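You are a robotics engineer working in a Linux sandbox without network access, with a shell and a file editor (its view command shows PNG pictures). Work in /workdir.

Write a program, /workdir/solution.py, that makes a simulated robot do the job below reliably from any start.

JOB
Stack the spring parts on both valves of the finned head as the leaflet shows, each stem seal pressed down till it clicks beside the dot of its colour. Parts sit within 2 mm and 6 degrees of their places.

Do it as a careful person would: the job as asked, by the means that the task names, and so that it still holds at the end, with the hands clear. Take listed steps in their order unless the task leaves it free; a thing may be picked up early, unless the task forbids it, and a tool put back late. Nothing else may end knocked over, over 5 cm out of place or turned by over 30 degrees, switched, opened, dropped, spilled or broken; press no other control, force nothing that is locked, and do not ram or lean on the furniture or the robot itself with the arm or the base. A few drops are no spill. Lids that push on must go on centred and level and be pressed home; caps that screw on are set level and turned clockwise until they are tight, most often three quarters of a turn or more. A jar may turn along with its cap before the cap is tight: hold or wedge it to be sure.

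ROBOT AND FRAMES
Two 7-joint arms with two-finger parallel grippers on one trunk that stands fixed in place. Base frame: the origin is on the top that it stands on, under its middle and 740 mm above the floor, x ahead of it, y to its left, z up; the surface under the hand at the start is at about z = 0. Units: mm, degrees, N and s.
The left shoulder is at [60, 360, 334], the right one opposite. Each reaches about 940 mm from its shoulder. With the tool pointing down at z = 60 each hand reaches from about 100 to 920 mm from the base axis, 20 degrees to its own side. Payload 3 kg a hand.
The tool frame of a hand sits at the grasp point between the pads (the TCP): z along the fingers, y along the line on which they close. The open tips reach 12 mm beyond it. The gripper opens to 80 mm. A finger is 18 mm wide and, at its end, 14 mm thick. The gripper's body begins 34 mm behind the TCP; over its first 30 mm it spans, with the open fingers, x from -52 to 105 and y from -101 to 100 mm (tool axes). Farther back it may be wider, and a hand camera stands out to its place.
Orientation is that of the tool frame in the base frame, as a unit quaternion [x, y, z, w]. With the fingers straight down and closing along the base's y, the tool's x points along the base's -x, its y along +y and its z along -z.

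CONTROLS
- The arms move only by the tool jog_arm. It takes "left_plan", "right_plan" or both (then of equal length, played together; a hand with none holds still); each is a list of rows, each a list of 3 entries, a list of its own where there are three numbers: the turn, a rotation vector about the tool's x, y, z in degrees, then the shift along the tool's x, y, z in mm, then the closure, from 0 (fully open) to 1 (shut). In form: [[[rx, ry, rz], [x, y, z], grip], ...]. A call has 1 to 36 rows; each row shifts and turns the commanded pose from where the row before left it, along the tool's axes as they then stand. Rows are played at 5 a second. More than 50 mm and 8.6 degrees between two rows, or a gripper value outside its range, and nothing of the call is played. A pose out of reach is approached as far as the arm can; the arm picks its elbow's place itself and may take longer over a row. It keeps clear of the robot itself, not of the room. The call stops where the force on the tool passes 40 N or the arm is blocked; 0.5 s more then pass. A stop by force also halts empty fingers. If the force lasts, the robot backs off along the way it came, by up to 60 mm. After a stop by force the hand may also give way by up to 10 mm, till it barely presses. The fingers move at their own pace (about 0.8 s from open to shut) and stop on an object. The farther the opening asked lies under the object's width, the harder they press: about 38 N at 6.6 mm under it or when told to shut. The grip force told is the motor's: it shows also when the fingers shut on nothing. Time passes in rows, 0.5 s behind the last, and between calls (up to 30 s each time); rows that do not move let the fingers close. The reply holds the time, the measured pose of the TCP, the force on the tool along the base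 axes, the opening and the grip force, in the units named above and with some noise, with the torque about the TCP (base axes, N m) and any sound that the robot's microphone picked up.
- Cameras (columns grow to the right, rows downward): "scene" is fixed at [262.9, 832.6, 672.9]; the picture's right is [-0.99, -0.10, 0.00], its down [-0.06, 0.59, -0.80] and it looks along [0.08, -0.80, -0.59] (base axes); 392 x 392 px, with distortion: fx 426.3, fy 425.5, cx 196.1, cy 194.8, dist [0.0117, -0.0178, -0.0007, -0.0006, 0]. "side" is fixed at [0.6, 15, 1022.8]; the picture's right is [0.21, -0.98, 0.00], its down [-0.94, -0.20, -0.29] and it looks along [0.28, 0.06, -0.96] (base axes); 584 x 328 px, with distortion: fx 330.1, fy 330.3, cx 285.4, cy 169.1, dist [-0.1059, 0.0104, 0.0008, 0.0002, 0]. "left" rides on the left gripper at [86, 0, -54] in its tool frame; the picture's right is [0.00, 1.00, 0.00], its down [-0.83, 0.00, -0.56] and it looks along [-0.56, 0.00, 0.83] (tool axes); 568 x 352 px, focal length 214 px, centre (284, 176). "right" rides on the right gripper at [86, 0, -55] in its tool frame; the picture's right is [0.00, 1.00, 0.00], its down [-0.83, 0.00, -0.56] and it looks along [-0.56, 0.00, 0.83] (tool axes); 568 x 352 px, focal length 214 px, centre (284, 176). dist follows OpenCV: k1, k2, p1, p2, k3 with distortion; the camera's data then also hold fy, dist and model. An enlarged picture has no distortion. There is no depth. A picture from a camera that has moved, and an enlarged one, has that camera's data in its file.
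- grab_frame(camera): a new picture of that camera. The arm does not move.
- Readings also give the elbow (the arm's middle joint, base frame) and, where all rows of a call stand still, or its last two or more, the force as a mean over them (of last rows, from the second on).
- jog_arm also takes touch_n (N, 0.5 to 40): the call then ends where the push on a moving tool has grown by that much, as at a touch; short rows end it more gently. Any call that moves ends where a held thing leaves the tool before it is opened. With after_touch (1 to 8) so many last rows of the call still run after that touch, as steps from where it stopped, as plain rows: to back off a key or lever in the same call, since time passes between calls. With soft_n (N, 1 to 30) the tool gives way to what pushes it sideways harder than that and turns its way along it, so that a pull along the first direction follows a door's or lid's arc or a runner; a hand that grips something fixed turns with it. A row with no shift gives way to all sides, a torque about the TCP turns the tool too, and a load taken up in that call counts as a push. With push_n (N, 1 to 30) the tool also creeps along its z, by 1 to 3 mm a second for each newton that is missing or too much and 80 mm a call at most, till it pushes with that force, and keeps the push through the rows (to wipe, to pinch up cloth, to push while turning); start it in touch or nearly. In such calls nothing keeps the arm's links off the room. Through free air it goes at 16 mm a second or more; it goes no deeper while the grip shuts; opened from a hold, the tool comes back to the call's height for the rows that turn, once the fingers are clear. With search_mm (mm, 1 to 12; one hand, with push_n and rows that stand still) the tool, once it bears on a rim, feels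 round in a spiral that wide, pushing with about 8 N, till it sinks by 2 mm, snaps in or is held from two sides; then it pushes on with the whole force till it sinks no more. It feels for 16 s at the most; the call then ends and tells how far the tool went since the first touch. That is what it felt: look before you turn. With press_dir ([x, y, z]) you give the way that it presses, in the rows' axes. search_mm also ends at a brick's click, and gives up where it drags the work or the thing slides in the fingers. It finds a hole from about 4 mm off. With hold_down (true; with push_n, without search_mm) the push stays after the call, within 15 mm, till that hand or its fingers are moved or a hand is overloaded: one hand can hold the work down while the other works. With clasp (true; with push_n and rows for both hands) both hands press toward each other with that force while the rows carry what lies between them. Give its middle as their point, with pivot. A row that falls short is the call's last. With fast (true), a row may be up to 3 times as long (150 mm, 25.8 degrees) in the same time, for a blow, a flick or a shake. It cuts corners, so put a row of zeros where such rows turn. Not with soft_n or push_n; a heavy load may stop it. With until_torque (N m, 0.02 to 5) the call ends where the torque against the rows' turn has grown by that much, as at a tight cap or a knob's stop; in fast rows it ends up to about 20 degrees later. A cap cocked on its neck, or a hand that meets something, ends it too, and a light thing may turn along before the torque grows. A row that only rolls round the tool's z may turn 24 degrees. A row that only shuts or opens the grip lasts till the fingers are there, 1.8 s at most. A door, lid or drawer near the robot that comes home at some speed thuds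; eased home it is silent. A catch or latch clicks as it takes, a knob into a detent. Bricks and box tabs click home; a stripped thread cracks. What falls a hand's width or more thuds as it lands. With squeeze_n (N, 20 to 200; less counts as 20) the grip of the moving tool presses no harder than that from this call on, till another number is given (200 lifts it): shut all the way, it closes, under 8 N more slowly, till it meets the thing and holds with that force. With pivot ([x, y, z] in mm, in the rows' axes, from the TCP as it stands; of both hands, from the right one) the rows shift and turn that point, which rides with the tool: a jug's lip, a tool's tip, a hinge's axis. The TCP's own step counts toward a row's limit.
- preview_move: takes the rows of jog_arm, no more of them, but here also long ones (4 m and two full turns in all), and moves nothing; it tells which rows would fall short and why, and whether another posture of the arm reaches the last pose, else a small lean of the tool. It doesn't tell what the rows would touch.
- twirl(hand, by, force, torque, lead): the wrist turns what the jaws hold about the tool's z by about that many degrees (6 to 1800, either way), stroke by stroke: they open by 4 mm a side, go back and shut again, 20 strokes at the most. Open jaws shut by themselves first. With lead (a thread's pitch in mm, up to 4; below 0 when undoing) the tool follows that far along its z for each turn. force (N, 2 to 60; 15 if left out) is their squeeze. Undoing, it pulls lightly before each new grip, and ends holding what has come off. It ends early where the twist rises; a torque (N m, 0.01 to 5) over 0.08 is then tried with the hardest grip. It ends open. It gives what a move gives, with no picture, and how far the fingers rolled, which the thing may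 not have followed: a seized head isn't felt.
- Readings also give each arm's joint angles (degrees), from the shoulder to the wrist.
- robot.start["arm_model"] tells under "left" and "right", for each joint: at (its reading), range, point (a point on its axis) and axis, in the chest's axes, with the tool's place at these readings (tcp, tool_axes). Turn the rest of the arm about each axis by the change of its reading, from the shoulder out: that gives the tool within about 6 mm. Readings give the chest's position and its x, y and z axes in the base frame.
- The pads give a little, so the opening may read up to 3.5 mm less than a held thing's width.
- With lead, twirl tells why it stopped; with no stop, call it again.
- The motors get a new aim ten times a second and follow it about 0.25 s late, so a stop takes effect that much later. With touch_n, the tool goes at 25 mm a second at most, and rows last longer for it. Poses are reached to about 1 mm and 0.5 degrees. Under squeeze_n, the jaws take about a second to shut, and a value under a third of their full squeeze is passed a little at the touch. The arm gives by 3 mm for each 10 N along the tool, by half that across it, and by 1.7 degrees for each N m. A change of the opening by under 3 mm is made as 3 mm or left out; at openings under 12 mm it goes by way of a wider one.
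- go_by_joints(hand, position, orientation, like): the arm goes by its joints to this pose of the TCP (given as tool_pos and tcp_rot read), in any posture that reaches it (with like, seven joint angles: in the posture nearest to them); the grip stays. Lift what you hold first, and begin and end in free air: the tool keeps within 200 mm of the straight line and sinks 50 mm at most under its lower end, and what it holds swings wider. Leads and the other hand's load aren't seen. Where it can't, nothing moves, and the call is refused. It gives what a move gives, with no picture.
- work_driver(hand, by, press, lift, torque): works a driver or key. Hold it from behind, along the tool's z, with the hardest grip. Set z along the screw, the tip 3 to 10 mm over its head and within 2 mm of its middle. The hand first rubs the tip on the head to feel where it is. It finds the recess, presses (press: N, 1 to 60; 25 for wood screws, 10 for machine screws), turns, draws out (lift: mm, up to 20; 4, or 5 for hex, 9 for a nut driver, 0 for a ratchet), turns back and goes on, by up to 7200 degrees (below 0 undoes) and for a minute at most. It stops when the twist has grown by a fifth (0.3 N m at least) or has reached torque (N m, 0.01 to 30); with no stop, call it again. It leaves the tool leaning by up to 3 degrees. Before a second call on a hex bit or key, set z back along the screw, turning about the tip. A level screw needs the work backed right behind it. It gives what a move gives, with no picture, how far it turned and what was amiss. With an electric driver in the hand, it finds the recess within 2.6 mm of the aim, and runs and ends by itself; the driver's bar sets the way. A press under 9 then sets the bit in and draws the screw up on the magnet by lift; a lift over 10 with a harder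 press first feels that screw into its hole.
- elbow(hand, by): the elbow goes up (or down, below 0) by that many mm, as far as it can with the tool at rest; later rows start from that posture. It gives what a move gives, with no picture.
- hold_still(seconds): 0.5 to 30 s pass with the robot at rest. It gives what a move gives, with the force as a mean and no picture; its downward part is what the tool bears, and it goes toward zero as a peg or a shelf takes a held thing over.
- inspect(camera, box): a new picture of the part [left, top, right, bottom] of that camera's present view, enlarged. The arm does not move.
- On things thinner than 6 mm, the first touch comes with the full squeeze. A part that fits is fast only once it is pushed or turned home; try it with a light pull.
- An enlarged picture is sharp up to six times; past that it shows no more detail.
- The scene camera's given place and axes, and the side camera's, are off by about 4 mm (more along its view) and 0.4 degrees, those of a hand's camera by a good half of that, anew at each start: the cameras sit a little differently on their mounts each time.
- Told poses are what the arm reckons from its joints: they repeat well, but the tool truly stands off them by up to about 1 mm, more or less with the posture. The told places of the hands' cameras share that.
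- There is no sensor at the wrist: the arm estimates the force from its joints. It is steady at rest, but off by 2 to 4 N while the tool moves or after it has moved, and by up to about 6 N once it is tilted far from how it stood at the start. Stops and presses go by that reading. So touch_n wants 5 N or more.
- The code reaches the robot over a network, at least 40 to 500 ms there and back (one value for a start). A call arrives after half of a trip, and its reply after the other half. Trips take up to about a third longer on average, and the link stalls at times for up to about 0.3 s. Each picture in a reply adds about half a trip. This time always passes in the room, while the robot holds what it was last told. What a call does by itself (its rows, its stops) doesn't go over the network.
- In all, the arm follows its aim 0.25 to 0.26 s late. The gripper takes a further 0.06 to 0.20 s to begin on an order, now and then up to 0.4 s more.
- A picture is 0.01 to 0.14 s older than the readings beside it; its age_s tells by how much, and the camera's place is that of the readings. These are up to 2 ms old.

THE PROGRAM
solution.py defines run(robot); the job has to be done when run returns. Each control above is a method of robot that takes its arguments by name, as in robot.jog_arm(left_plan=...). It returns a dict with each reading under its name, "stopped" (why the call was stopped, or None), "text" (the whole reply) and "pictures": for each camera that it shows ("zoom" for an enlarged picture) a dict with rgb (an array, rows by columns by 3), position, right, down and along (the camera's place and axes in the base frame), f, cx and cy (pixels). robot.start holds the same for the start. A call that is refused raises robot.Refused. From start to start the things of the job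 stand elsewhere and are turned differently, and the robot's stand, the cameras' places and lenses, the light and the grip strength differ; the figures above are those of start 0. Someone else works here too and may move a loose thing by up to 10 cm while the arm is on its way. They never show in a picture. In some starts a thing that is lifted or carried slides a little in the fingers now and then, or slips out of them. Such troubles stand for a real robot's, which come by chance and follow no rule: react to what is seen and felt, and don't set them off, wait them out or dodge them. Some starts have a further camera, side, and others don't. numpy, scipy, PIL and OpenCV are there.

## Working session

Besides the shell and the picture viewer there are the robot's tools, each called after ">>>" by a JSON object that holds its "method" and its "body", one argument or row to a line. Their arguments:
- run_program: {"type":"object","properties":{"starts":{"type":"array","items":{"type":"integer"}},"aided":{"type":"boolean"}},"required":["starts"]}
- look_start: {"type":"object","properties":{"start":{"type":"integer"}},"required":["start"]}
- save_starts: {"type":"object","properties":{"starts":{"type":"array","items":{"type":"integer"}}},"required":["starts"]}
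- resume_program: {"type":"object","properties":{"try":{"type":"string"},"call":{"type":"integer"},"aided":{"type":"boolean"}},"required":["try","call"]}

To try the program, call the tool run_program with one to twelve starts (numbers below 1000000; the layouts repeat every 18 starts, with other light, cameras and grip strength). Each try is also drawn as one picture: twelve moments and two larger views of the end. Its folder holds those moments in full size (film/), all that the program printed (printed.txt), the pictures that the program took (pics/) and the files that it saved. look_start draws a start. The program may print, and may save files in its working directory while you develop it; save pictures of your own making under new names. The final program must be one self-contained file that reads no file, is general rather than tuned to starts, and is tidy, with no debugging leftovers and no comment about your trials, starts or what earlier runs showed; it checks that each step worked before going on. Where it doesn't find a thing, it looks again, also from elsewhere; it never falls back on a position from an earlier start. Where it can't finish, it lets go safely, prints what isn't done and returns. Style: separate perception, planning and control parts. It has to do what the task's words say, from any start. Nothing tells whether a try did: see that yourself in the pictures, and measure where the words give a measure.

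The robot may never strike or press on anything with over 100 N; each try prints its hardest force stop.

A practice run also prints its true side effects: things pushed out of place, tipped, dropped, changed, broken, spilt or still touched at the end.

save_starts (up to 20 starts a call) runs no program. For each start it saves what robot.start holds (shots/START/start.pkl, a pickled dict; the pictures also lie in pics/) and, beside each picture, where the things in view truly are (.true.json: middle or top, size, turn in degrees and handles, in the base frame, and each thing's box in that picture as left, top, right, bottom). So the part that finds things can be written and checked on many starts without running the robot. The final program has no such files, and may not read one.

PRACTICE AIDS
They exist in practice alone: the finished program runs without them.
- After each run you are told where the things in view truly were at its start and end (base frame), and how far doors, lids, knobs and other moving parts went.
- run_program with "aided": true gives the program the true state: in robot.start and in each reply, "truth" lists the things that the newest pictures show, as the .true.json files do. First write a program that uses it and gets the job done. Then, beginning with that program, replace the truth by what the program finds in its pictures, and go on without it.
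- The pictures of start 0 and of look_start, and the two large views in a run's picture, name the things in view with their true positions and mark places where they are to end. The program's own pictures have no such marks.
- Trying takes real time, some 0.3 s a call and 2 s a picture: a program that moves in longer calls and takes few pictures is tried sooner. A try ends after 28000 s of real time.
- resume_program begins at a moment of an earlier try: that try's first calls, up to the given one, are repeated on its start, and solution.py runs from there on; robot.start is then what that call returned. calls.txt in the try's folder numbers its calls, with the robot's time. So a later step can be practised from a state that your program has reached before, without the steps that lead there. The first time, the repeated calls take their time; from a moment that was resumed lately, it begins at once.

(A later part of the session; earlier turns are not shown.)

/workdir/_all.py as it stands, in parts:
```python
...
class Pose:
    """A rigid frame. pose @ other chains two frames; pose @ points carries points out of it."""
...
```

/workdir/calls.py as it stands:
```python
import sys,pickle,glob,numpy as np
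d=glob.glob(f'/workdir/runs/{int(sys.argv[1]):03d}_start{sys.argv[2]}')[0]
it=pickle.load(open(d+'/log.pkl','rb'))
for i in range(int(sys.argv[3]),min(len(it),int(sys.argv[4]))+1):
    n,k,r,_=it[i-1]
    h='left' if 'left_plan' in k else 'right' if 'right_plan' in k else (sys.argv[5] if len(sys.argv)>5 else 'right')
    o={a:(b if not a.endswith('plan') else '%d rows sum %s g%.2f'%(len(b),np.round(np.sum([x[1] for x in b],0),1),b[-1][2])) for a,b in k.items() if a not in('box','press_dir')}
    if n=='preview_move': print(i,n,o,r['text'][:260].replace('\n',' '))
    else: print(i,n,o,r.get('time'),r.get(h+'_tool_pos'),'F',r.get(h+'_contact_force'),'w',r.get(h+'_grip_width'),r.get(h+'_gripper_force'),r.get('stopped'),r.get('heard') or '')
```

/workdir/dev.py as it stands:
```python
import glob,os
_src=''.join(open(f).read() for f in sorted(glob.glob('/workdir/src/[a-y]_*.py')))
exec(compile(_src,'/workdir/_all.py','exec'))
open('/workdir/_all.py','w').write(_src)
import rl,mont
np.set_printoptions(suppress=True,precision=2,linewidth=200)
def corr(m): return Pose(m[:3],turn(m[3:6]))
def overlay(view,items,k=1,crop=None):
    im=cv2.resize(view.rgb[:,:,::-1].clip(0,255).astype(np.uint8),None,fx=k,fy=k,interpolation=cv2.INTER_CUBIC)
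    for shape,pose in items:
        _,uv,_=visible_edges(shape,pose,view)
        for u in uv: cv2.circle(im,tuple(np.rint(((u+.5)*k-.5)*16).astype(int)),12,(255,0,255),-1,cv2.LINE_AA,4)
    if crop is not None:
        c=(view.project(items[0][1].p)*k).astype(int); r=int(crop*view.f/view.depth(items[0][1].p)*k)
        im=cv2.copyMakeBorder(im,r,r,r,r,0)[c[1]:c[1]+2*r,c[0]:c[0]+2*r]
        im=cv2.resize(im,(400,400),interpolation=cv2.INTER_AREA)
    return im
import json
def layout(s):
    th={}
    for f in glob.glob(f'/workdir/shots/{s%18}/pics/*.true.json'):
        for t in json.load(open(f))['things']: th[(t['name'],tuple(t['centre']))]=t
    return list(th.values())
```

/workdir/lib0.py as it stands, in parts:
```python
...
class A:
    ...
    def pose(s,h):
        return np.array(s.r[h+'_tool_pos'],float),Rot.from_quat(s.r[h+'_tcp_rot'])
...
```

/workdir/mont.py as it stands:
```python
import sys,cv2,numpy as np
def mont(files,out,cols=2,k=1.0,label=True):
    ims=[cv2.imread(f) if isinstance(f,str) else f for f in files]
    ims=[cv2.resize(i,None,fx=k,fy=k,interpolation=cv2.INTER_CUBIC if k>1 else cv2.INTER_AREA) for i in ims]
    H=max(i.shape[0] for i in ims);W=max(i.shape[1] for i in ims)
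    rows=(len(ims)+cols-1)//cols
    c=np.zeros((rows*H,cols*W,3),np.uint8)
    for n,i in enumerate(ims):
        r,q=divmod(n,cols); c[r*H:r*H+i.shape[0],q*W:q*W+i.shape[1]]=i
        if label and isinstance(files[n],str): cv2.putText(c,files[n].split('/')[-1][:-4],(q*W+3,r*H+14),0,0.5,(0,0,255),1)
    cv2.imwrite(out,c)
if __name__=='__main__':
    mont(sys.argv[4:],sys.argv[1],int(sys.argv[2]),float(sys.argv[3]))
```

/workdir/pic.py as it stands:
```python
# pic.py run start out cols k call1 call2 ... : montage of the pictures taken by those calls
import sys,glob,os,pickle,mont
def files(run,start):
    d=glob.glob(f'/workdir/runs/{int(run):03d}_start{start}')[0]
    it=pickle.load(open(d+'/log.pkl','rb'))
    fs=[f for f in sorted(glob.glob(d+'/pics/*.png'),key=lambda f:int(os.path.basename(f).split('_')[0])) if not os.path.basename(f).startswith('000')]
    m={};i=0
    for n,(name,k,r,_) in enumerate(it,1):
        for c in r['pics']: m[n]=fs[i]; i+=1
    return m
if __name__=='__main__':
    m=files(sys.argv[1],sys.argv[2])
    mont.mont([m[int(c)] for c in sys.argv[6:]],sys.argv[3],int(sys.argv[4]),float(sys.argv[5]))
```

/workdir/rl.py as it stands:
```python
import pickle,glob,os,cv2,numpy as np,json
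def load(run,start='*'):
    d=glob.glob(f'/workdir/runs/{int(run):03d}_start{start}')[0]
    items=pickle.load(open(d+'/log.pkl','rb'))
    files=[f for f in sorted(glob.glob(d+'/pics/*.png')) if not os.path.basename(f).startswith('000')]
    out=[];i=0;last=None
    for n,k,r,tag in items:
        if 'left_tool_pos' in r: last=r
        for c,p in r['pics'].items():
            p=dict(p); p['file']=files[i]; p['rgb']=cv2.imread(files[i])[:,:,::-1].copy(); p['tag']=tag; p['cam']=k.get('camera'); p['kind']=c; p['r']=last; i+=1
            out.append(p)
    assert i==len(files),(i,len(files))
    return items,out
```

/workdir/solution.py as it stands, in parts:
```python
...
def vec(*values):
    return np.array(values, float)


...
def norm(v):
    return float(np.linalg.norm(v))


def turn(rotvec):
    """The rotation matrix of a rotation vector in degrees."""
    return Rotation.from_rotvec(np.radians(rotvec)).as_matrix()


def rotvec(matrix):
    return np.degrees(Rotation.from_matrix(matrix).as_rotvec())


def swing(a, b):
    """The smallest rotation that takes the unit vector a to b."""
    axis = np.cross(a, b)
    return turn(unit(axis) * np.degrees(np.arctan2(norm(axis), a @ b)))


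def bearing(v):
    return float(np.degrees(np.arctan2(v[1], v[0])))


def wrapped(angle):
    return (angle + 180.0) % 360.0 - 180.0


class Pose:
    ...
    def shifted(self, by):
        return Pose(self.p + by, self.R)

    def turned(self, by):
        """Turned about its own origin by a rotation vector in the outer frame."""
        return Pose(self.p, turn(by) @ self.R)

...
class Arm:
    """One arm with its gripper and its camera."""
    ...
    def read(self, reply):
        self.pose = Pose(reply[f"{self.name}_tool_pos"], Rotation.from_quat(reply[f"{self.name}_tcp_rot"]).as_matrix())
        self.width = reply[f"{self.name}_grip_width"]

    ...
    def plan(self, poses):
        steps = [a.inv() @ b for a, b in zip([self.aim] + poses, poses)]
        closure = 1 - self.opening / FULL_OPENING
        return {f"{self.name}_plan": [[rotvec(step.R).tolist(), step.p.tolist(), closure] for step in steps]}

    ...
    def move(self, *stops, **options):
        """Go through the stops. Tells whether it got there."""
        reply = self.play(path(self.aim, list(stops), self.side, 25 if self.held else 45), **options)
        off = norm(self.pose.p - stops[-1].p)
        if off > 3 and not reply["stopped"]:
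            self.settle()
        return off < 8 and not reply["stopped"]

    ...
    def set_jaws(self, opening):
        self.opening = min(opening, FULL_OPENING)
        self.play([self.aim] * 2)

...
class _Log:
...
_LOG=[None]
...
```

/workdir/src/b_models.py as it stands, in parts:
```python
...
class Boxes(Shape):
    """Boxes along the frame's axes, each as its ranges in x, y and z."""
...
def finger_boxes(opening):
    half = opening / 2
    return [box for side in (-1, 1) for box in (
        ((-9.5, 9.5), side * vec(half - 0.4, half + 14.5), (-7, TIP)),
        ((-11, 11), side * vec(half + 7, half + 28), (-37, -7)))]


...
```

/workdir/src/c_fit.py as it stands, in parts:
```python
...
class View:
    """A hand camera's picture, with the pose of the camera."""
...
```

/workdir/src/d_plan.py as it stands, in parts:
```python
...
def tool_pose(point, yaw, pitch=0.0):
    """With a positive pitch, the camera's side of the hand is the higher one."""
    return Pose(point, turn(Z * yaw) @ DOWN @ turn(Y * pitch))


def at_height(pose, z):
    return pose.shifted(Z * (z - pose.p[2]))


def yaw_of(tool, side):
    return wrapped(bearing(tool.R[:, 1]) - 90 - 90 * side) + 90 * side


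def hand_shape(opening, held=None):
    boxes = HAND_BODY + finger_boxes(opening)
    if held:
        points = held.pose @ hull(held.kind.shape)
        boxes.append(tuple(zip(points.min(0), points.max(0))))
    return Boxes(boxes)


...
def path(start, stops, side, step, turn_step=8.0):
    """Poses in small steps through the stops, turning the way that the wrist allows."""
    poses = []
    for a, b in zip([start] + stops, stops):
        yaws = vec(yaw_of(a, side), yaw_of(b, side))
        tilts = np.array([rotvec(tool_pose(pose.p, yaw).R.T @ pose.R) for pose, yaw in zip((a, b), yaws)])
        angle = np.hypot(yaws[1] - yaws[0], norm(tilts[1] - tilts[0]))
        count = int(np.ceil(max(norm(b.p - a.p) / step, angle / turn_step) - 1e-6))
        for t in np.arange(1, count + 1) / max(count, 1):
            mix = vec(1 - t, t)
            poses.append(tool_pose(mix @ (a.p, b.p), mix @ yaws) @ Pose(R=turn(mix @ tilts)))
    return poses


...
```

```bash
cd /workdir && grep -E "head|MISHAP|STEP|held thing|search" runs/017_start5/trace.txt | cut -c1-150 | awk '!/STEP/ || 1' | head -70; grep -B3 MISHAP runs/017_start4/trace.txt runs/017_start6/trace.txt -h| cut -c1-150; grep -E "retainer" runs/017_start4/trace.txt | head -12
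```

```text
STEP spring seat red #3 t [4.4]
   #7 head OK s 0.90 [311.39   1.66  59.71] 106.98 px 2.7
   #21 head OK s 0.93 [311.11   1.2   59.5 ] 106.98 px 2.6
   #25 head OK s 0.89 [310.52   1.02  59.22] 106.94 px 2.6
   #29 head OK s 0.89 [310.85   0.71  59.66] 106.93 px 2.7
   #33 head OK s 0.87 [310.22   0.77  59.99] 107.01 px 2.7
   #37 head OK s 0.90 [310.4    1.38  59.91] 106.99 px 2.7
!! MISHAP #42 the spring seat isn't where it was
   #49 head OK s 0.93 [310.78   1.56  58.02] 106.90 px 2.7
   #64 head OK s 0.89 [310.76   0.95  58.1 ] 106.91 px 2.8
   #73 head OK s 0.89 [310.9    0.94  58.05] 106.90 px 2.8
STEP spring seat green #74 t [123.3]
   #88 head OK s 0.90 [310.55   1.11  58.07] 106.94 px 2.8
    #93 right {'push_n': 8, 'search_mm': 3} [313.5, -30.9, 72.8] F [-1.6, 2.2, -0.9] w 29.0 stopped in row 5 (right hand): the force on the tool passe
   #97 head OK s 0.88 [305.87  -2.51  58.07] 104.21 px 2.8
STEP red stem seal red #98 t [166.2]
   #112 head OK s 0.87 [305.89  -2.41  58.08] 104.11 px 2.8
   #121 head OK s 0.89 [306.01  -2.78  58.05] 104.25 px 2.8
STEP green stem seal green #122 t [206.1]
   #136 head OK s 0.89 [305.72  -2.74  58.01] 104.30 px 2.8
   #145 head OK s 0.89 [305.59  -3.    58.03] 104.09 px 2.8
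STEP inner spring red #146 t [246.5]
   #154 head OK s 0.85 [305.01  -2.4   58.41] 103.86 px 2.7
   #158 head OK s 0.89 [304.85  -2.19  58.23] 103.91 px 2.6
   #162 head OK s 0.84 [305.48  -3.18  57.44] 103.96 px 2.6
   #166 head OK s 0.88 [305.55  -3.26  57.64] 103.90 px 2.7
   #170 head OK s 0.87 [305.38  -2.46  57.69] 103.84 px 2.7
   #174 head OK s 0.90 [304.81  -2.7   57.8 ] 103.90 px 2.7
   #188 head OK s 0.87 [304.89  -2.81  57.91] 103.96 px 2.8
   #196 head OK s 0.86 [304.79  -3.15  57.97] 103.97 px 2.8
STEP inner spring green #197 t [332.2]
   #211 head OK s 0.87 [305.01  -2.95  57.97] 104.09 px 2.8
   #219 head OK s 0.88 [305.03  -2.85  57.9 ] 104.01 px 2.8
STEP outer spring red #220 t [367.8]
   #234 head OK s 0.85 [304.81  -2.65  57.96] 103.89 px 2.8
   #242 head OK s 0.86 [304.98  -2.72  57.91] 103.89 px 2.8
STEP outer spring green #243 t [404.2]
    #254 left {} [252.0, -250.2, 151.4] F [-1.0, -0.7, -1.0] w 0.0 stopped in row 4 (left hand): the held thing left the tool; the commanded pose is n
!! MISHAP #254 the outer spring slipped out of the fingers
   #261 head OK s 0.84 [305.16  -3.14  58.02] 103.92 px 2.7
!! MISHAP #280 the outer spring can't be found
   #284 head OK s 0.85 [305.32  -3.06  58.02] 103.96 px 2.7
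!! MISHAP #302 the outer spring can't be found
   #289 head OK s 0.86 [261.16  -8.76  57.95] -10.68 px 2.8
   #290 fit spring retainer OK s 0.82 t 0.01 [289.26 -14.02  99.32] d [-0.4   0.11  0.37] lean 0.3 px 6.7
STEP spring retainer green #290 t [351.5]
!! MISHAP #290 no spring retainer is known
--
    previews 2 failed 1
 grasp left [ 232.72 -309.12   32.41] yaw -180 tilt 0
   #194 fit inner spring OK s 0.47 t 0.40 [ 228.21 -306.44   22.53] d [-4.5   2.67  0.03] lean 0.2 px 6.1
!! MISHAP #249 there is no way to the valve for the inner spring
   #8 fit spring retainer no s 0.45 t -0.39 [ 359.62 -306.72   15.67] d [-0.38 -0.72  0.17] lean 0.1 px 2.9
   #9 fit spring retainer no s 0.49 t -0.49 [ 301.51 -318.03   15.78] d [-0.49 -0.03  0.28] lean 0.4 px 3.1
   #10 fit spring retainer no s 0.36 t -0.06 [ 282.04 -239.63   15.57] d [-3.96  0.37  0.07] lean 0.3 px 3.1
   #11 fit spring retainer no s 0.36 t -0.16 [ 338.91 -230.21   15.32] d [-3.09 -2.21 -0.18] lean 0.3 px 3.0
   #12 fit spring retainer OK s 0.74 t 0.03 [272.84 264.07  15.36] d [-1.16 -3.93 -0.14] lean 0.3 px 3.1
   #13 fit spring retainer no s 0.20 t -0.22 [328.24 205.19  15.58] d [6.24 3.19 0.08] lean 0.1 px 3.0
   #14 fit spring retainer no s 0.00 t -inf [ 546.  -240.    15.5] d [0. 0. 0.] lean 0.0 px 2.5
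   #146 fit spring retainer OK s 0.77 t 0.26 [325.65 263.65  15.87] d [-0.35 -2.35  0.37] lean 0.2 px 3.0
STEP spring retainer red #259 t [303.4]
   #272 fit spring retainer OK s 0.76 t 0.02 [270.58 265.25  15.53] d [-2.26  1.18  0.03] lean 0.1 px 7.5
   #290 fit spring retainer OK s 0.82 t 0.01 [289.26 -14.02  99.32] d [-0.4   0.11  0.37] lean 0.3 px 6.7
STEP spring retainer green #290 t [351.5]
```

```bash
cd /workdir && python mont.py v/a.png 2 1.6 runs/017_start9/pics/000_scene.png start0/pics/000_side.png; grep -E "previews|MISHAP|grasp|carry" runs/017_start9/trace.txt | cut -c1-130; python - <<'E'
import pickle,re,collections
for s in (6,9):
    it=pickle.load(open(f'/workdir/runs/017_start{s}/log.pkl','rb'))
    c=collections.Counter(re.sub(r'\d+','N',r['text'])[:330] for n,k,r,_ in it if n=='preview_move')
    for t,n in c.most_common(6): print(s,n,t)
E
```

```text
    previews 4 failed 3
 grasp right [221.73  53.05  22.11] yaw 135 tilt 0
!! MISHAP #72 there is no way to the valve for the spring seat
    previews 24 failed 24
 carry yaw 180 w 29.1 inhand [0.78 0.   7.14]
 grasp right [277.37  53.08  22.3 ] yaw 0 tilt 0
 carry yaw -15 w 29.8 inhand [-0.52  0.    8.43]
 grasp right [277.19 107.4   19.21] yaw -30 tilt 0
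 carry yaw 165 w 13.9 inhand [0.02 0.   8.18]
!! MISHAP #145 the right hand was stopped on its way
 grasp right [221.73 107.35  19.22] yaw -30 tilt 0
 carry yaw -30 w 13.9 inhand [0.42 0.   7.8 ]
    previews 13 failed 12
 grasp left [ 225.22 -311.91   32.13] yaw -150 tilt 0
 carry yaw -195 w 20.8 inhand [-0.33  0.    9.8 ]
 grasp left [ 279.52 -321.46   32.75] yaw -75 tilt 0
 carry yaw -75 w 21.1 inhand [0.21 0.   9.96]
    previews 146 failed 145
 grasp left [ 211.82 -380.85   36.65] yaw -150 tilt 8
    previews 11 failed 10
 carry yaw -165 w 28.8 inhand [ 1.86  0.   11.93]
 grasp left [ 266.52 -391.43   36.48] yaw -75 tilt 0
 carry yaw -120 w 29.4 inhand [-0.61  0.   12.05]
 grasp right [221.78 162.17  24.81] yaw -30 tilt 0
!! MISHAP #482 there is no way to the valve for the spring retainer
!! MISHAP #489 there is no way to the valve for the spring retainer
!! MISHAP #493 there is no way to the valve for the spring retainer
6 60 left hand would fall short: row N, N, N (row N: the arm would meet the other arm; short by N.N mm and N.N degrees; another posture of the arm reaches the last pose)
6 53 left hand would fall short: row N (row N: the arm would meet the other arm; short by N.N mm and N.N degrees; another posture of the arm reaches the last pose)
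6 34 every row is in reach
6 21 left hand would fall short: row N, N (row N: the arm would meet the other arm; short by N.N mm and N.N degrees; another posture of the arm reaches the last pose)
6 20 left hand would fall short: row N, N, N, N (row N: the arm would meet the other arm; short by N.N mm and N.N degrees; another posture of the arm reaches the last pose)
6 1 left hand would fall short: row N, N, N, N, N (row N: the arm would meet the other arm; short by N.N mm and N.N degrees; another posture of the arm reaches the last pose)
9 32 every row is in reach
9 27 left hand would fall short: row N, N (row N: the arm would meet the robot's body; short by N.N mm and N.N degrees; no clear posture reaches the last pose from here)
9 25 left hand would fall short: row N, N, N, N, N (row N: the arm would meet the other arm; short by N.N mm and N.N degrees; no clear posture reaches the last pose from here)
9 16 right hand would fall short: row N, N (row N: the arm would meet the robot's body; short by N.N mm and N.N degrees; another posture of the arm reaches the last pose)
9 14 left hand would fall short: row N, N, N (row N: the arm would meet the other arm; short by N.N mm and N.N degrees; no clear posture reaches the last pose from here)
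9 12 left hand would fall short: row N, N (row N: the arm would meet the other arm; short by N.N mm and N.N degrees; no clear posture reaches the last pose from here; it does with the tool turned by [-N.N, N.N, N.N] degrees about the base axes)
```

View /workdir/v/a.png

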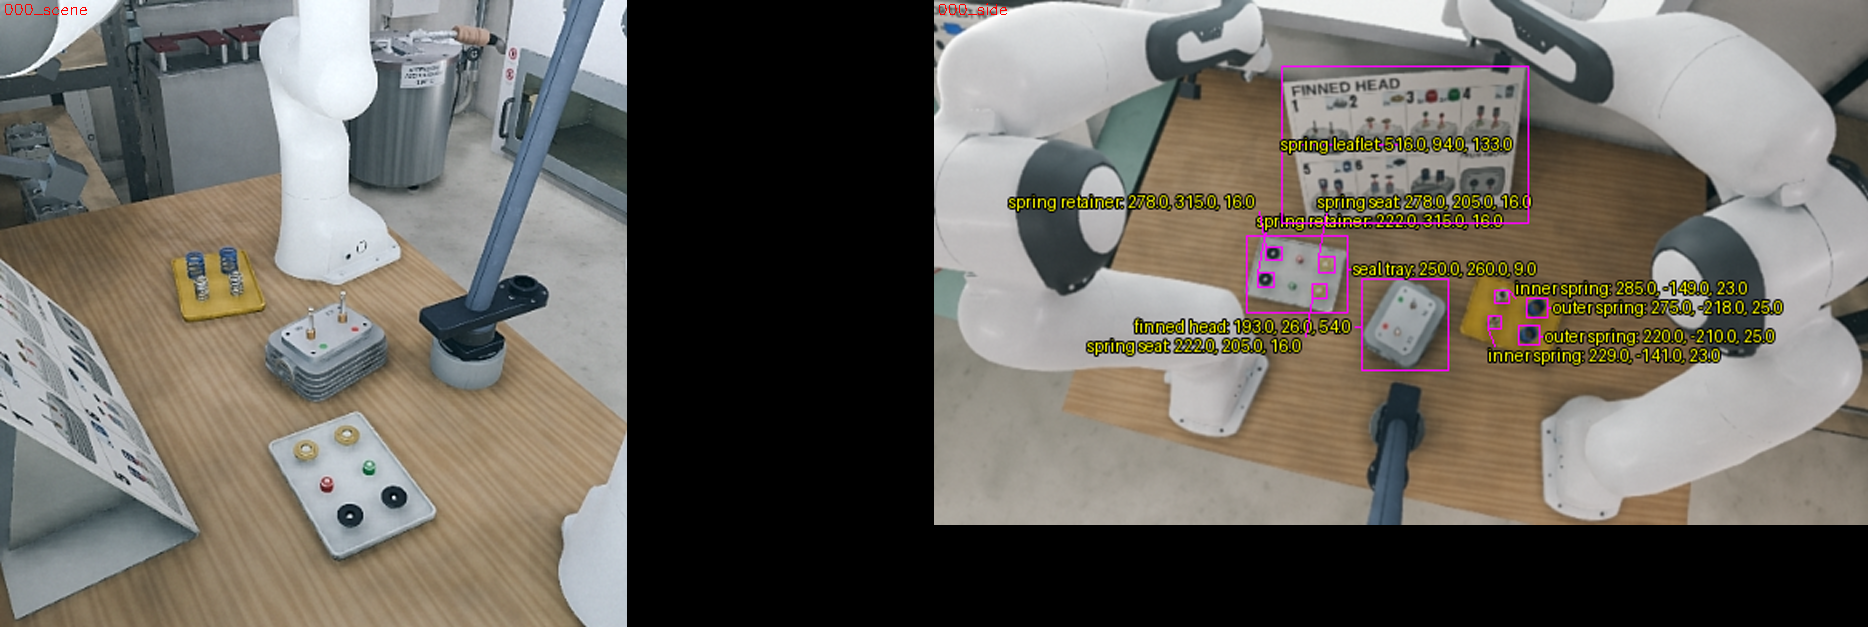

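```bash
cd /workdir && grep -B4 -A8 "MISHAP #42" runs/017_start5/trace.txt | cut -c1-150; grep -B4 "MISHAP #145" runs/017_start9/trace.txt | cut -c1-250; python calls.py 17 9 139 146 | cut -c1-250; grep -E "fit inner" runs/017_start9/trace.txt | cut -c1-150;  grep -h "held s" runs/017_start*/trace.txt | cut -c1-120 | awk '{print}' | head -60; grep -h calibration runs/017*/trace.txt
```

```text
   #37 head OK s 0.90 [310.4    1.38  59.91] 106.99 px 2.7
   calibration [-0.65 -0.48  1.32] [0.11 0.06 0.1 ] 0.07
 grasp right [329.1  155.04  24.41] yaw 210 tilt 0
   #42 fit spring seat no s 0.70 t 0.06 [328.43 154.11  15.82] d [-0.67 -0.93  0.32] lean 0.3 px 7.5
!! MISHAP #42 the spring seat isn't where it was
 survey right #45
   #49 head OK s 0.93 [310.78   1.56  58.02] 106.90 px 2.7
   #50 fit spring seat OK s 0.82 t 0.27 [328.36 154.53  16.1 ] d [0.36 4.53 0.6 ] lean 0.3 px 3.0
 grasp right [328.36 154.53  24.1 ] yaw 210 tilt 0
   #55 fit spring seat OK s 0.70 t 0.09 [328.1  154.12  15.91] d [-0.26 -0.4   0.41] lean 0.4 px 7.5
 carry yaw 150 w 29.7 inhand [-0.37  0.    7.59]
    #63 held s 0.65 [-0.12  0.29  7.47] tilt [-0.88 -0.58] kept [-0.37  0.    7.59]
   #64 head OK s 0.89 [310.76   0.95  58.1 ] 106.91 px 2.8
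    #137 right {'push_n': 30, 'search_mm': 2} [140.2, -103.9, 78.3] F [-2.2, -2.2, 8.6] w 13.9 stopped in row 10 (right hand): it sank and bears again, or is held from two sides; the commanded pose is now  snap
   #141 head OK s 0.89 [169.1  -96.62  58.08] -166.42 px 2.6
   #142 fit red stem seal OK s 0.60 t 0.93 [ 140.99 -103.4    71.43] d [0.08 0.03 0.34] lean 0.4 px 7.6
STEP green stem seal green #142 t [197.1]
!! MISHAP #145 the right hand was stopped on its way
139 jog_arm {'right_plan': '2 rows sum [  0.3  -0.4 -82.3] g0.73'} 195.6 [139.7, -104.0, 160.3] F [1.0, 0.4, 0.6] w 22.0 0.0 None 
140 hold_still {'seconds': 0.6} 197.1 [139.7, -103.7, 160.3] F [1.1, -0.1, 0.5] w 22.0 0.1 None 
141 inspect {'camera': 'right'} None None F None w None None None 
142 inspect {'camera': 'right'} None None F None w None None None 
143 preview_move {'right_plan': '6 rows sum [  -7.7 -157.7  141.7] g0.73'} every row is in reach
144 jog_arm {'right_plan': '16 rows sum [-119.8 -183.7   31.3] g0.66'} 201.7 [247.1, 33.8, 139.8] F [0.2, 0.8, 0.7] w 27.0 0.1 None 
145 hold_still {'seconds': 0.6} 203.2 [246.9, 33.8, 139.8] F [0.1, 0.8, 0.7] w 27.0 0.1 None 
146 jog_arm {'right_plan': '1 rows sum [  0.1  -0.3 -45. ] g0.66'} 204.3 [246.9, 34.0, 185.3] F [0.8, 1.1, -0.2] w 27.0 0.0 None 
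   #12 fit inner spring no s 0.28 t -0.17 [ 267.75 -399.5    22.49] d [-2.25 10.5  -0.01] lean 0.0 px 3.2
   #13 fit inner spring OK s 0.62 t 0.43 [ 279.52 -321.46   22.75] d [-0.48  2.54  0.25] lean 0.6 px 3.2
   #14 fit inner spring no s 0.31 t -0.26 [ 211.66 -389.66   22.42] d [ 1.66 10.34 -0.08] lean 0.3 px 3.4
   #15 fit inner spring no s 0.38 t -0.39 [ 269.17 -383.2    22.59] d [  5.17 -11.2    0.09] lean 0.1 px 3.2
   #16 fit inner spring OK s 0.66 t 0.38 [ 225.22 -311.91   22.13] d [-0.78  2.09 -0.37] lean 0.8 px 3.3
   #80 fit inner spring no s 0.33 t -0.53 [ 266.43 -401.26   22.56] d [ 0.43 10.74  0.06] lean 0.5 px 3.2
   #153 fit inner spring no s 0.32 t -0.43 [ 209.6  -390.71   22.43] d [-2.4   9.29 -0.07] lean 0.1 px 3.3
   #186 fit inner spring no s 0.35 t -0.36 [ 270.75 -379.11   22.67] d [ 6.75 -9.11  0.17] lean 0.2 px 3.2
   #223 fit inner spring OK s 0.49 t 0.28 [ 226.67 -311.23   22.5 ] d [ 1.45  0.68 -0.  ] lean 1.5 px 6.0
   #241 fit inner spring OK s 0.54 t 0.44 [ 140.13 -103.9    77.55] d [ 0.02 -0.04 -2.91] lean 1.4 px 5.3
   #246 fit inner spring OK s 0.61 t 0.28 [ 280.15 -321.48   22.54] d [ 0.63 -0.02  0.04] lean 1.6 px 5.9
   #264 fit inner spring OK s 0.57 t 0.42 [196.53 -89.74  80.57] d [0.1  0.01 0.13] lean 1.2 px 5.4
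    #50 held s 0.76 [ 0.38 -0.13  7.81] tilt [ 1.18 -0.09] kept [-0.1   0.    7.84]
    #73 held s 0.76 [ 0.43 -0.31  7.75] tilt [ 0.92 -0.05] kept [0.47 0.   8.01]
    #96 held s 0.71 [ 0.11 -0.06  9.69] tilt [ 0.07 -1.14] kept [-0.06  0.   10.33]
    #120 held s 0.65 [ 0.54 -0.22  8.65] tilt [-1.03 -1.36] kept [0.42 0.   8.34]
    #172 held s 0.55 [-0.4  -0.09 10.64] tilt [-0.01  0.76] kept [-0.38  0.   10.27]
    #195 held s 0.56 [-0.01 -0.01  9.23] tilt [0.64 0.97] kept [0.03 0.   9.61]
    #218 held s 0.66 [ 0.01 -0.   11.62] tilt [-0.06  0.17] kept [-0.34  0.   11.78]
    #243 held s 0.63 [ 0.4  -0.21 11.52] tilt [-0.01 -0.11] kept [ 0.01  0.   11.85]
    #275 held s 0.83 [ 0.44 -0.26  8.92] tilt [-1.53  0.21] kept [0.34 0.   9.37]
    #298 held s 0.81 [-0.03 -0.22 10.28] tilt [-0.21 -0.05] kept [-0.11  0.   10.47]
    #56 held s 0.80 [0.4  0.38 8.06] tilt [-1.04  0.  ] kept [0.2  0.   8.37]
    #79 held s 0.79 [0.41 0.59 8.07] tilt [ 1.35 -0.15] kept [0.23 0.   7.58]
    #102 held s 0.72 [-0.35  0.29  8.3 ] tilt [ 0.98 -0.93] kept [-0.38  0.    8.1 ]
    #126 held s 0.70 [0.27 0.12 7.57] tilt [ 0.47 -0.96] kept [0.09 0.   8.02]
    #180 held s 0.54 [-0.12  0.02 10.06] tilt [-0.43  0.19] kept [-0.24  0.   10.41]
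    #203 held s 0.54 [-0.31  0.08 10.38] tilt [-0.24  0.9 ] kept [-0.45  0.   10.05]
    #226 held s 0.73 [ 0.61  0.29 11.45] tilt [0.07 0.41] kept [ 0.29  0.   11.75]
    #249 held s 0.72 [-0.17  0.3  11.97] tilt [0.1  0.19] kept [-0.35  0.   11.94]
    #280 held s 0.79 [0.1  0.36 9.58] tilt [1.04 0.26] kept [0.08 0.   9.77]
    #314 held s 0.72 [ 0.42  0.27 10.21] tilt [0.47 0.06] kept [0.4  0.   9.87]
    #63 held s 0.65 [-0.12  0.29  7.47] tilt [-0.88 -0.58] kept [-0.37  0.    7.59]
    #87 held s 0.75 [-1.05  0.    6.9 ] tilt [-2.27 -0.41] kept [-1.07  0.    7.56]
    #111 held s 0.67 [0.42 0.29 6.25] tilt [ 1.37 -0.83] kept [0.42 0.29 6.25]
    #135 held s 0.66 [0.18 0.23 7.58] tilt [ 0.93 -0.84] kept [0.05 0.   8.26]
    #187 held s 0.45 [-0.2   0.09 11.62] tilt [0.54 9.31] kept [-0.19  0.    9.48]
    #210 held s 0.50 [ 0.05  0.16 12.08] tilt [0.02 8.89] kept [ 0.05  0.16 12.08]
    #233 held s 0.74 [ 0.21  0.19 11.31] tilt [-0.12  0.04] kept [ 0.2   0.   11.48]
    #51 held s 0.78 [-0.13 -0.08  6.68] tilt [2.43 0.1 ] kept [-0.13 -0.08  6.68]
    #75 held s 0.81 [-0.13 -0.27  7.09] tilt [-1.14 -0.23] kept [-0.09  0.    7.7 ]
    #99 held s 0.60 [ 0.21 -0.22  8.2 ] tilt [-1.16 -1.65] kept [0.2  0.   8.32]
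    #123 held s 0.68 [ 0.46 -0.12  7.17] tilt [-0.64 -1.23] kept [0.3  0.   7.89]
    #178 held s 0.45 [ 0.31 -0.06  8.63] tilt [0.33 0.44] kept [0.24 0.   9.62]
    #261 held s 0.54 [ 0.3  -0.04 10.07] tilt [-0.12  7.78] kept [ 0.3  -0.04 10.07]
    #284 held s 0.66 [-0.38 -0.2  11.67] tilt [-0.1  -0.32] kept [-0.41  0.   11.84]
    #409 held s 0.68 [ 2.14 -0.18 11.64] tilt [0.   8.51] kept [ 1.86  0.   11.78]
    #440 held s 0.59 [ 0.11 -0.16 10.52] tilt [-0.91 -0.03] kept [ 0.14  0.   10.22]
    #463 held s 0.59 [ 0.39 -0.09  9.87] tilt [-0.16  0.3 ] kept [0.39 0.   9.69]
    #50 held s 0.69 [0.23 0.44 8.78] tilt [1.99 0.54] kept [0.15 0.   8.4 ]
    #73 held s 0.74 [0.43 0.41 8.54] tilt [-1.43  0.17] kept [0.2  0.   8.23]
    #97 held s 0.69 [0.17 0.07 7.99] tilt [-0.09 -0.33] kept [0.05 0.   8.16]
    #121 held s 0.67 [0.05 0.01 7.82] tilt [ 0.25 -0.93] kept [-0.2   0.    8.22]
    #176 held s 0.61 [-0.63  0.06  9.47] tilt [-0.04  0.41] kept [-0.62  0.    9.61]
    #199 held s 0.60 [0.8  0.11 9.98] tilt [0.13 0.44] kept [ 0.72  0.   10.22]
    #222 held s 0.69 [ 0.25  0.25 12.3 ] tilt [-0.1   0.06] kept [ 0.29  0.   12.42]
    #245 held s 0.70 [-0.18  0.05 12.28] tilt [0.12 0.13] kept [-0.04  0.   11.82]
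    #277 held s 0.75 [-0.02  0.21  9.8 ] tilt [-0.03  0.82] kept [ 0.18  0.   10.05]
    #300 held s 0.73 [ 0.05 -0.12 10.08] tilt [-1.26  0.48] kept [0.1  0.   9.94]
    #84 held s 0.51 [ 0.83 -0.33  7.2 ] tilt [ 0.01 -0.31] kept [0.78 0.   7.14]
    #107 held s 0.77 [-0.38  0.25  7.91] tilt [-1.08 -0.54] kept [-0.52  0.    8.43]
    #130 held s 0.32 [-0.05 -0.1   7.66] tilt [-1.05 -6.62] kept [0.02 0.   8.18]
    #166 held s 0.66 [ 0.69 -0.09  6.68] tilt [-0.43 -1.24] kept [ 0.69 -0.09  6.68]
    #231 held s 0.53 [-0.15 -0.06  9.03] tilt [0.06 1.08] kept [-0.33  0.    9.8 ]
    #254 held s 0.48 [0.22 0.01 8.47] tilt [0.06 0.11] kept [0.22 0.01 8.47]
    #432 held s 0.64 [ 2.2  -0.21 11.54] tilt [-0.17  8.28] kept [ 1.86  0.   11.93]
    #455 held s 0.71 [-0.59 -0.06 11.56] tilt [ 0.13 -0.15] kept [-0.61  0.   12.05]
   calibration [0.29 2.17 1.7 ] [ 0.21 -0.1  -0.05] 0.08
   calibration [-2.35  0.33 -1.46] [-0.   -0.08  0.02] 0.07
   calibration [-0.   -1.09 -1.81] [-0.2  -0.04 -0.01] 0.07
   calibration [ 0.15  1.09 -0.05] [0.11 0.08 0.04] 0.11
   calibration [-0.65 -0.48  1.32] [0.11 0.06 0.1 ] 0.07
   calibration [-0.07  0.57 -0.09] [ 0.03 -0.05 -0.07] 0.12
   calibration [-1.02 -1.77  0.35] [0.13 0.1  0.11] 0.09
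   calibration [ 1.04 -1.01  0.3 ] [0.05 0.02 0.03] 0.06
   calibration [-1.25  0.65  2.53] [ 0.31 -0.23 -0.05] 0.20
   calibration [ 1.55 -0.34  0.08] [-0.15  0.05  0.05] 0.12
   calibration [ 0.39  0.22 -3.57] [-0.22 -0.05  0.37] 0.16
   calibration [ 1.32  0.32 -4.67] [ 0.13 -0.06 -0.21] 0.10
```

```bash
cd /workdir && python - <<'E'
s=open('src/d_plan.py').read()
old=s[s.index("def yaw_of(tool, side):"):s.index("def hand_shape")]
new='''def tilt_of(tool):
    """The rotation vector that takes the fingers from straight down to where they point."""
    return rotvec(swing(-Z, tool.axis))


def yaw_of(tool, side):
    """The tool's yaw, in the range that this side's wrist turns through."""
    closing = turn(-tilt_of(tool)) @ tool.R[:, 1]
    return wrapped(bearing(closing) - 90 - 90 * side) + 90 * side


'''
s=s.replace(old,new)
old=s[s.index("        tilts = np.array([rotvec(tool_pose"):s.index("    return poses\n")]
new='''        tilts = np.array([tilt_of(a), tilt_of(b)])
        angle = abs(yaws[1] - yaws[0]) + norm(tilts[1] - tilts[0])
        count = int(np.ceil(max(norm(b.p - a.p) / step, angle / turn_step) - 1e-6))
        for t in np.arange(1, count + 1) / max(count, 1):
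            mix = vec(1 - t, t)
            poses.append(tool_pose(mix @ (a.p, b.p), mix @ yaws).turned(mix @ tilts))
'''
s=s.replace(old,new); open('src/d_plan.py','w').write(s)
E
cat > t_h.py <<'E'

def run(robot):
    _LOG[0]=L=_Log(robot)
    try:
        A,B=Arm(L,'right'),Arm(L,'left')
        for a in (A,B): a.move(at_height(a.aim,420))
        for a in (B,A): a.move(tool_pose((400,-250*a.side,400),0))
        def pv(a,stops):
            return L.preview_move(**a.plan(path(a.aim,stops,a.side,60,12)))['text'][:200]
        for x,z in ((300,240),(340,240),(340,300),(380,340)):
            for a in (A,B):
                print(a.name,x,z,[ (yaw,'ok' if 'every' in t else t[22:90]) for yaw in (0,45,90,135,180) for t in [pv(a,[tool_pose((x,-60*a.side,z),yaw*a.side).turned(X*90*a.side)])]])
        M=vec(340,0,300)
        A.opening=29; B.opening=43
        pa=tool_pose(M-Y*9,135).turned(X*90)
        print(A.move(pa),A.pose.p,L.items[-1][2]['right_joint angles'])
        for yaw in (-135,-45):
            pb=tool_pose(M+Y*8,yaw).turned(-X*90)
            print(yaw,'dot',pa.R[:,1]@pb.R[:,1])
            print(B.move(pb.shifted(Y*70)),B.pose.p,L.items[-1][2]['left_joint angles'])
            if abs(pa.R[:,1]@pb.R[:,1])<.1:
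                print(pv(B,[pb]))
                print(B.move(pb,touch_n=8),B.pose.p,L.items[-1][2]['text'][-300:])
                B.set_jaws(29); print(B.width)
                L.grab_frame(camera='scene'); L.grab_frame(camera='left'); L.grab_frame(camera='right')
                A.set_jaws(43)
                print(A.move(pa.shifted(-Y*70)),A.pose.p)
                break
    finally:
        _pk.dump(L.items,open('log.pkl','wb'))
E
cat src/[a-z]_*.py t_h.py > solution.py
```

```text
(no output)
```

>>> {"method": "run_program", "body": {
  "starts": [2]
}}

```text
start 2: the program ran to its end; ended at 40 s after 55 calls; force stops 0; side effects: none; picture: runs/018_start2/film.png
truly, at the start (base frame, mm): finned head middle [314.0, 0.0, 54.0], turned -151.0 degrees; spring seat middle [272.0, 155.0, 16.0], turned -90.0 degrees; inner spring middle [270.0, -237.0, 23.0], turned -80.0 degrees; outer spring middle [282.0, -306.0, 25.0], turned -80.0 degrees; spring retainer middle [272.0, 265.0, 16.0], turned -90.0 degrees; spring seat middle [328.0, 155.0, 16.0], turned -90.0 degrees; inner spring middle [325.0, -227.0, 23.0], turned -80.0 degrees; outer spring middle [337.0, -296.0, 25.0], turned -80.0 degrees; spring retainer middle [328.0, 265.0, 16.0], turned -90.0 degrees; green stem seal middle [272.0, 210.0, 11.0], turned -90.0 degrees; red stem seal middle [328.0, 210.0, 11.0], turned -90.0 degrees; spring leaflet middle [548.0, -49.0, 133.0], turned -88.0 degrees; spring tray middle [304.0, -267.0, 8.0], turned -80.0 degrees; seal tray middle [300.0, 210.0, 9.0], turned -90.0 degrees
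truly, at the end (base frame, mm): finned head middle [314.0, 0.0, 54.0], turned -151.0 degrees; spring seat middle [272.0, 155.0, 16.0], turned -90.0 degrees; inner spring middle [270.0, -237.0, 23.0], turned -80.0 degrees; outer spring middle [282.0, -306.0, 25.0], turned -80.0 degrees; spring retainer middle [272.0, 265.0, 16.0], turned -90.0 degrees; spring seat middle [328.0, 155.0, 16.0], turned -90.0 degrees; inner spring middle [325.0, -227.0, 23.0], turned -80.0 degrees; outer spring middle [337.0, -296.0, 25.0], turned -80.0 degrees; spring retainer middle [328.0, 265.0, 16.0], turned -90.0 degrees; green stem seal middle [272.0, 210.0, 11.0], turned -90.0 degrees; red stem seal middle [328.0, 210.0, 11.0], turned -90.0 degrees; spring leaflet middle [548.0, -49.0, 133.0], turned -88.0 degrees; spring tray middle [304.0, -267.0, 8.0], turned -80.0 degrees; seal tray middle [300.0, 210.0, 9.0], turned -90.0 degrees
right 300 240 [(0, 'ok'), (45, 'ok'), (90, 'ok'), (135, 'ok'), (180, 'short: row 21, 22, 23 (row 21: joint 4, 7 at its end (1 is at the sh')]
left 300 240 [(0, 'ok'), (45, 'ok'), (90, 'ok'), (135, 'ok'), (180, 'hort: row 21, 22, 23 (row 21: joint 4, 7 at its end (1 is at the sho')]
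right 340 240 [(0, 'ok'), (45, 'ok'), (90, 'ok'), (135, 'ok'), (180, 'ok')]
left 340 240 [(0, 'ok'), (45, 'ok'), (90, 'ok'), (135, 'ok'), (180, 'ok')]
right 340 300 [(0, 'ok'), (45, 'ok'), (90, 'ok'), (135, 'ok'), (180, 'ok')]
left 340 300 [(0, 'ok'), (45, 'ok'), (90, 'ok'), (135, 'ok'), (180, 'ok')]
right 380 340 [(0, 'ok'), (45, 'ok'), (90, 'ok'), (135, 'ok'), (180, 'ok')]
left 380 340 [(0, 'ok'), (45, 'ok'), (90, 'ok'), (135, 'ok'), (180, 'ok')]
True [339.9  -8.8 300. ] [115.7, -96.1, -91.1, 168.2, 19.8, -14.8, -158.0]
-135 dot -1.0000000000000002
True [340.6  78.2 299.6] [86.9, -49.1, -68.8, 166.0, 90.1, 38.9, -200.2]
-45 dot -1.9967346175427393e-16
True [340.3  77.9 299.6] [86.6, -48.6, -68.4, 166.0, 90.3, 39.1, -109.7]
every row is in reach
True [340.6   7.9 299.7] h: 29.2
right_gripper_force: 0.0
right_joint angles: [115.7, -96.0, -91.0, 168.2, 19.8, -14.8, -157.8]
right_elbow: [270.0, -607.0, 300.0]
left joints allow a turn about the tool's z of: [90.0, -330.0]
chest position: [0.0, -0.2, 334.2]
chest axes: [[1.0, 0.0, 0.0], [0.0, 1.0, 0.0], [0.0, 0.0, 1.0]]
29.0
True [340.3 -78.9 300.4]
```

```bash
cd /workdir && ls runs/018_start2/pics/*.png; python mont.py v/a.png 3 1.2 $(ls runs/018_start2/pics/*.png | grep -v 000_); python - <<'E'
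import pickle
it=pickle.load(open('/workdir/runs/018_start2/log.pkl','rb'))
for n,k,r,_ in it[-12:]:
    if 'left_elbow' in r: print(r['left_elbow'],r['right_elbow'])
print(pickle.load(open('/workdir/shots/0/start.pkl','rb'))['arm_model']['right']['range'])
from dev import *
for t in layout(2): 
    if 'tray' in t['name']: print(t)
E
```

```text
runs/018_start2/pics/000_left.png
runs/018_start2/pics/000_right.png
runs/018_start2/pics/000_scene.png
runs/018_start2/pics/000_side.png
runs/018_start2/pics/056_scene.png
runs/018_start2/pics/057_left.png
runs/018_start2/pics/058_right.png
[-68.9, 355.2, 633.9] [271.0, -607.3, 299.1]
[125.0, 583.1, 564.0] [270.0, -607.0, 300.0]
[123.8, 581.2, 565.9] [270.0, -607.0, 300.0]
[184.1, 524.0, 588.2] [270.0, -607.0, 300.0]
[184.1, 524.0, 588.2] [270.0, -607.0, 300.0]
[184.1, 524.0, 588.2] [270.0, -607.0, 300.0]
[184.9, 522.9, 588.1] [169.0, -668.0, 341.1]
[[-164.0, 164.0], [-99.0, 99.0], [-164.0, 164.0], [6.0, 174.0], [-164.0, 164.0], [-33.0, 179.0], [-209.0, 119.0]]
{'name': 'spring tray', 'centre': [304.0, -267.0, 8.0], 'size': [180.0, 130.0, 15.0], 'yaw': -80.0, 'tilt': 0, 'foot_top_z': [0.0, 15.0]}
{'name': 'seal tray', 'centre': [300.0, 210.0, 9.0], 'size': [180.0, 130.0, 18.0], 'yaw': -90.0, 'tilt': 0, 'foot_top_z': [0.0, 18.0]}
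```

View /workdir/v/a.png

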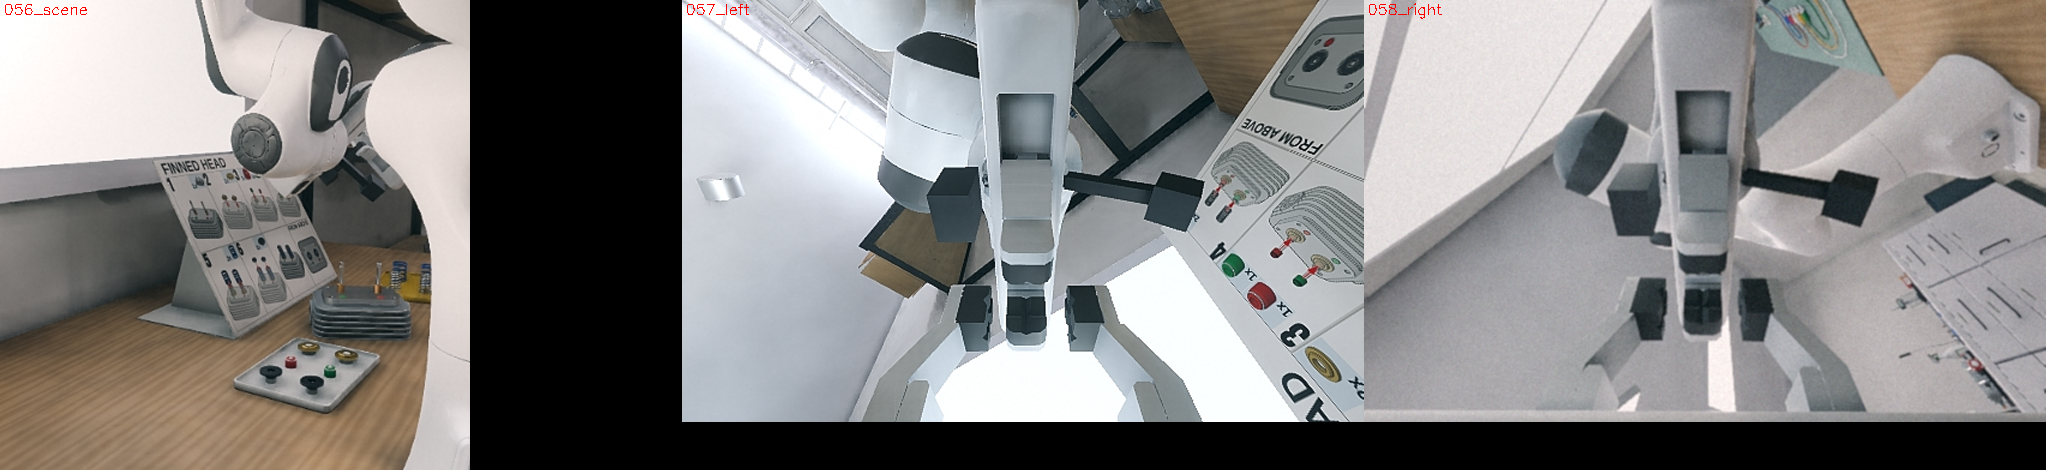

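```bash
cd /workdir && cat >> dev.py <<'E'
import pickle, pic
class Run:
    def __init__(s,run,start):
        s.d=glob.glob(f'/workdir/runs/{int(run):03d}_start{start}')[0]; s.it=pickle.load(open(s.d+'/log.pkl','rb')); s.fs=pic.files(run,start)
        s.fits=pickle.load(open(s.d+'/fits.pkl','rb'))
        s.cal={}; arm=None
        for l in open(s.d+'/trace.txt'):
            if l.startswith(' survey'): arm=l.split()[1]
            if 'calibration' in l:
                x=[float(t) for t in l.replace('[',' ').replace(']',' ').split()[1:7]]; s.cal[arm]=corr(np.array(x))
    def tool(s,n,h):
        r=next(i[2] for i in s.it[n-1::-1] if h+'_tool_pos' in i[2])
        return Pose(r[h+'_tool_pos'],Rotation.from_quat(r[h+'_tcp_rot']).as_matrix()),r[h+'_grip_width']
    def view(s,n,screens=()):
        name,k,r,_=s.it[n-1]; p=dict(list(r['pics'].values())[0]); p['rgb']=cv2.imread(s.fs[n])[:,:,::-1]; h=k['camera']
        t,w=s.tool(n,h); v=View(p,s.cal.get(h,Pose()),[(Boxes(finger_boxes(w)),t)]+list(screens)); v.tool=t; return v
E
grep -E "grasp left" runs/017_start[56]/trace.txt | head -8; python pic.py 17 5 v/a.png 2 1 187 210; python pic.py 17 6 v/b.png 2 1 261 178; python pic.py 17 9 v/c.png 2 1 130 254; python mont.py v/d.png 1 1.3 v/a.png v/b.png v/c.png; grep -E "#13[0-7] " runs/017_start9/trace.txt | cut -c1-170
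```

```text
runs/017_start5/trace.txt: grasp left [ 304.85 -186.49   32.73] yaw -150 tilt 0
runs/017_start5/trace.txt: grasp left [ 248.72 -189.83   32.62] yaw -150 tilt 0
runs/017_start5/trace.txt: grasp left [ 308.36 -256.46   37.74] yaw -165 tilt 0
runs/017_start5/trace.txt: grasp left [ 252.24 -259.35   37.67] yaw -165 tilt 0
runs/017_start6/trace.txt: grasp left [ 278.56 -276.59   32.53] yaw -180 tilt 0
runs/017_start6/trace.txt: grasp left [ 232.72 -309.12   32.41] yaw -180 tilt 0
runs/017_start6/trace.txt: grasp left [ 319.01 -333.91   38.25] yaw -180 tilt 0
runs/017_start6/trace.txt: grasp left [ 273.01 -365.83   38.29] yaw -180 tilt 8
    #130 held s 0.32 [-0.05 -0.1   7.66] tilt [-1.05 -6.62] kept [0.02 0.   8.18]
   #131 head OK s 0.88 [172.13 -98.26  58.09] -166.02 px 2.7
    #135 right {'touch_n': 14} [144.0, -104.8, 112.7] F [1.5, 1.4, 1.0] w 13.9 stopped in row 1 (right hand): the force on the tool changed by as much as was asked; the c
    #136 right {'push_n': 25} [143.6, -105.2, 83.4] F [-6.5, -3.2, 6.0] w 13.9  
    #137 right {'push_n': 30, 'search_mm': 2} [140.2, -103.9, 78.3] F [-2.2, -2.2, 8.6] w 13.9 stopped in row 10 (right hand): it sank and bears again, or is held from tw
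```

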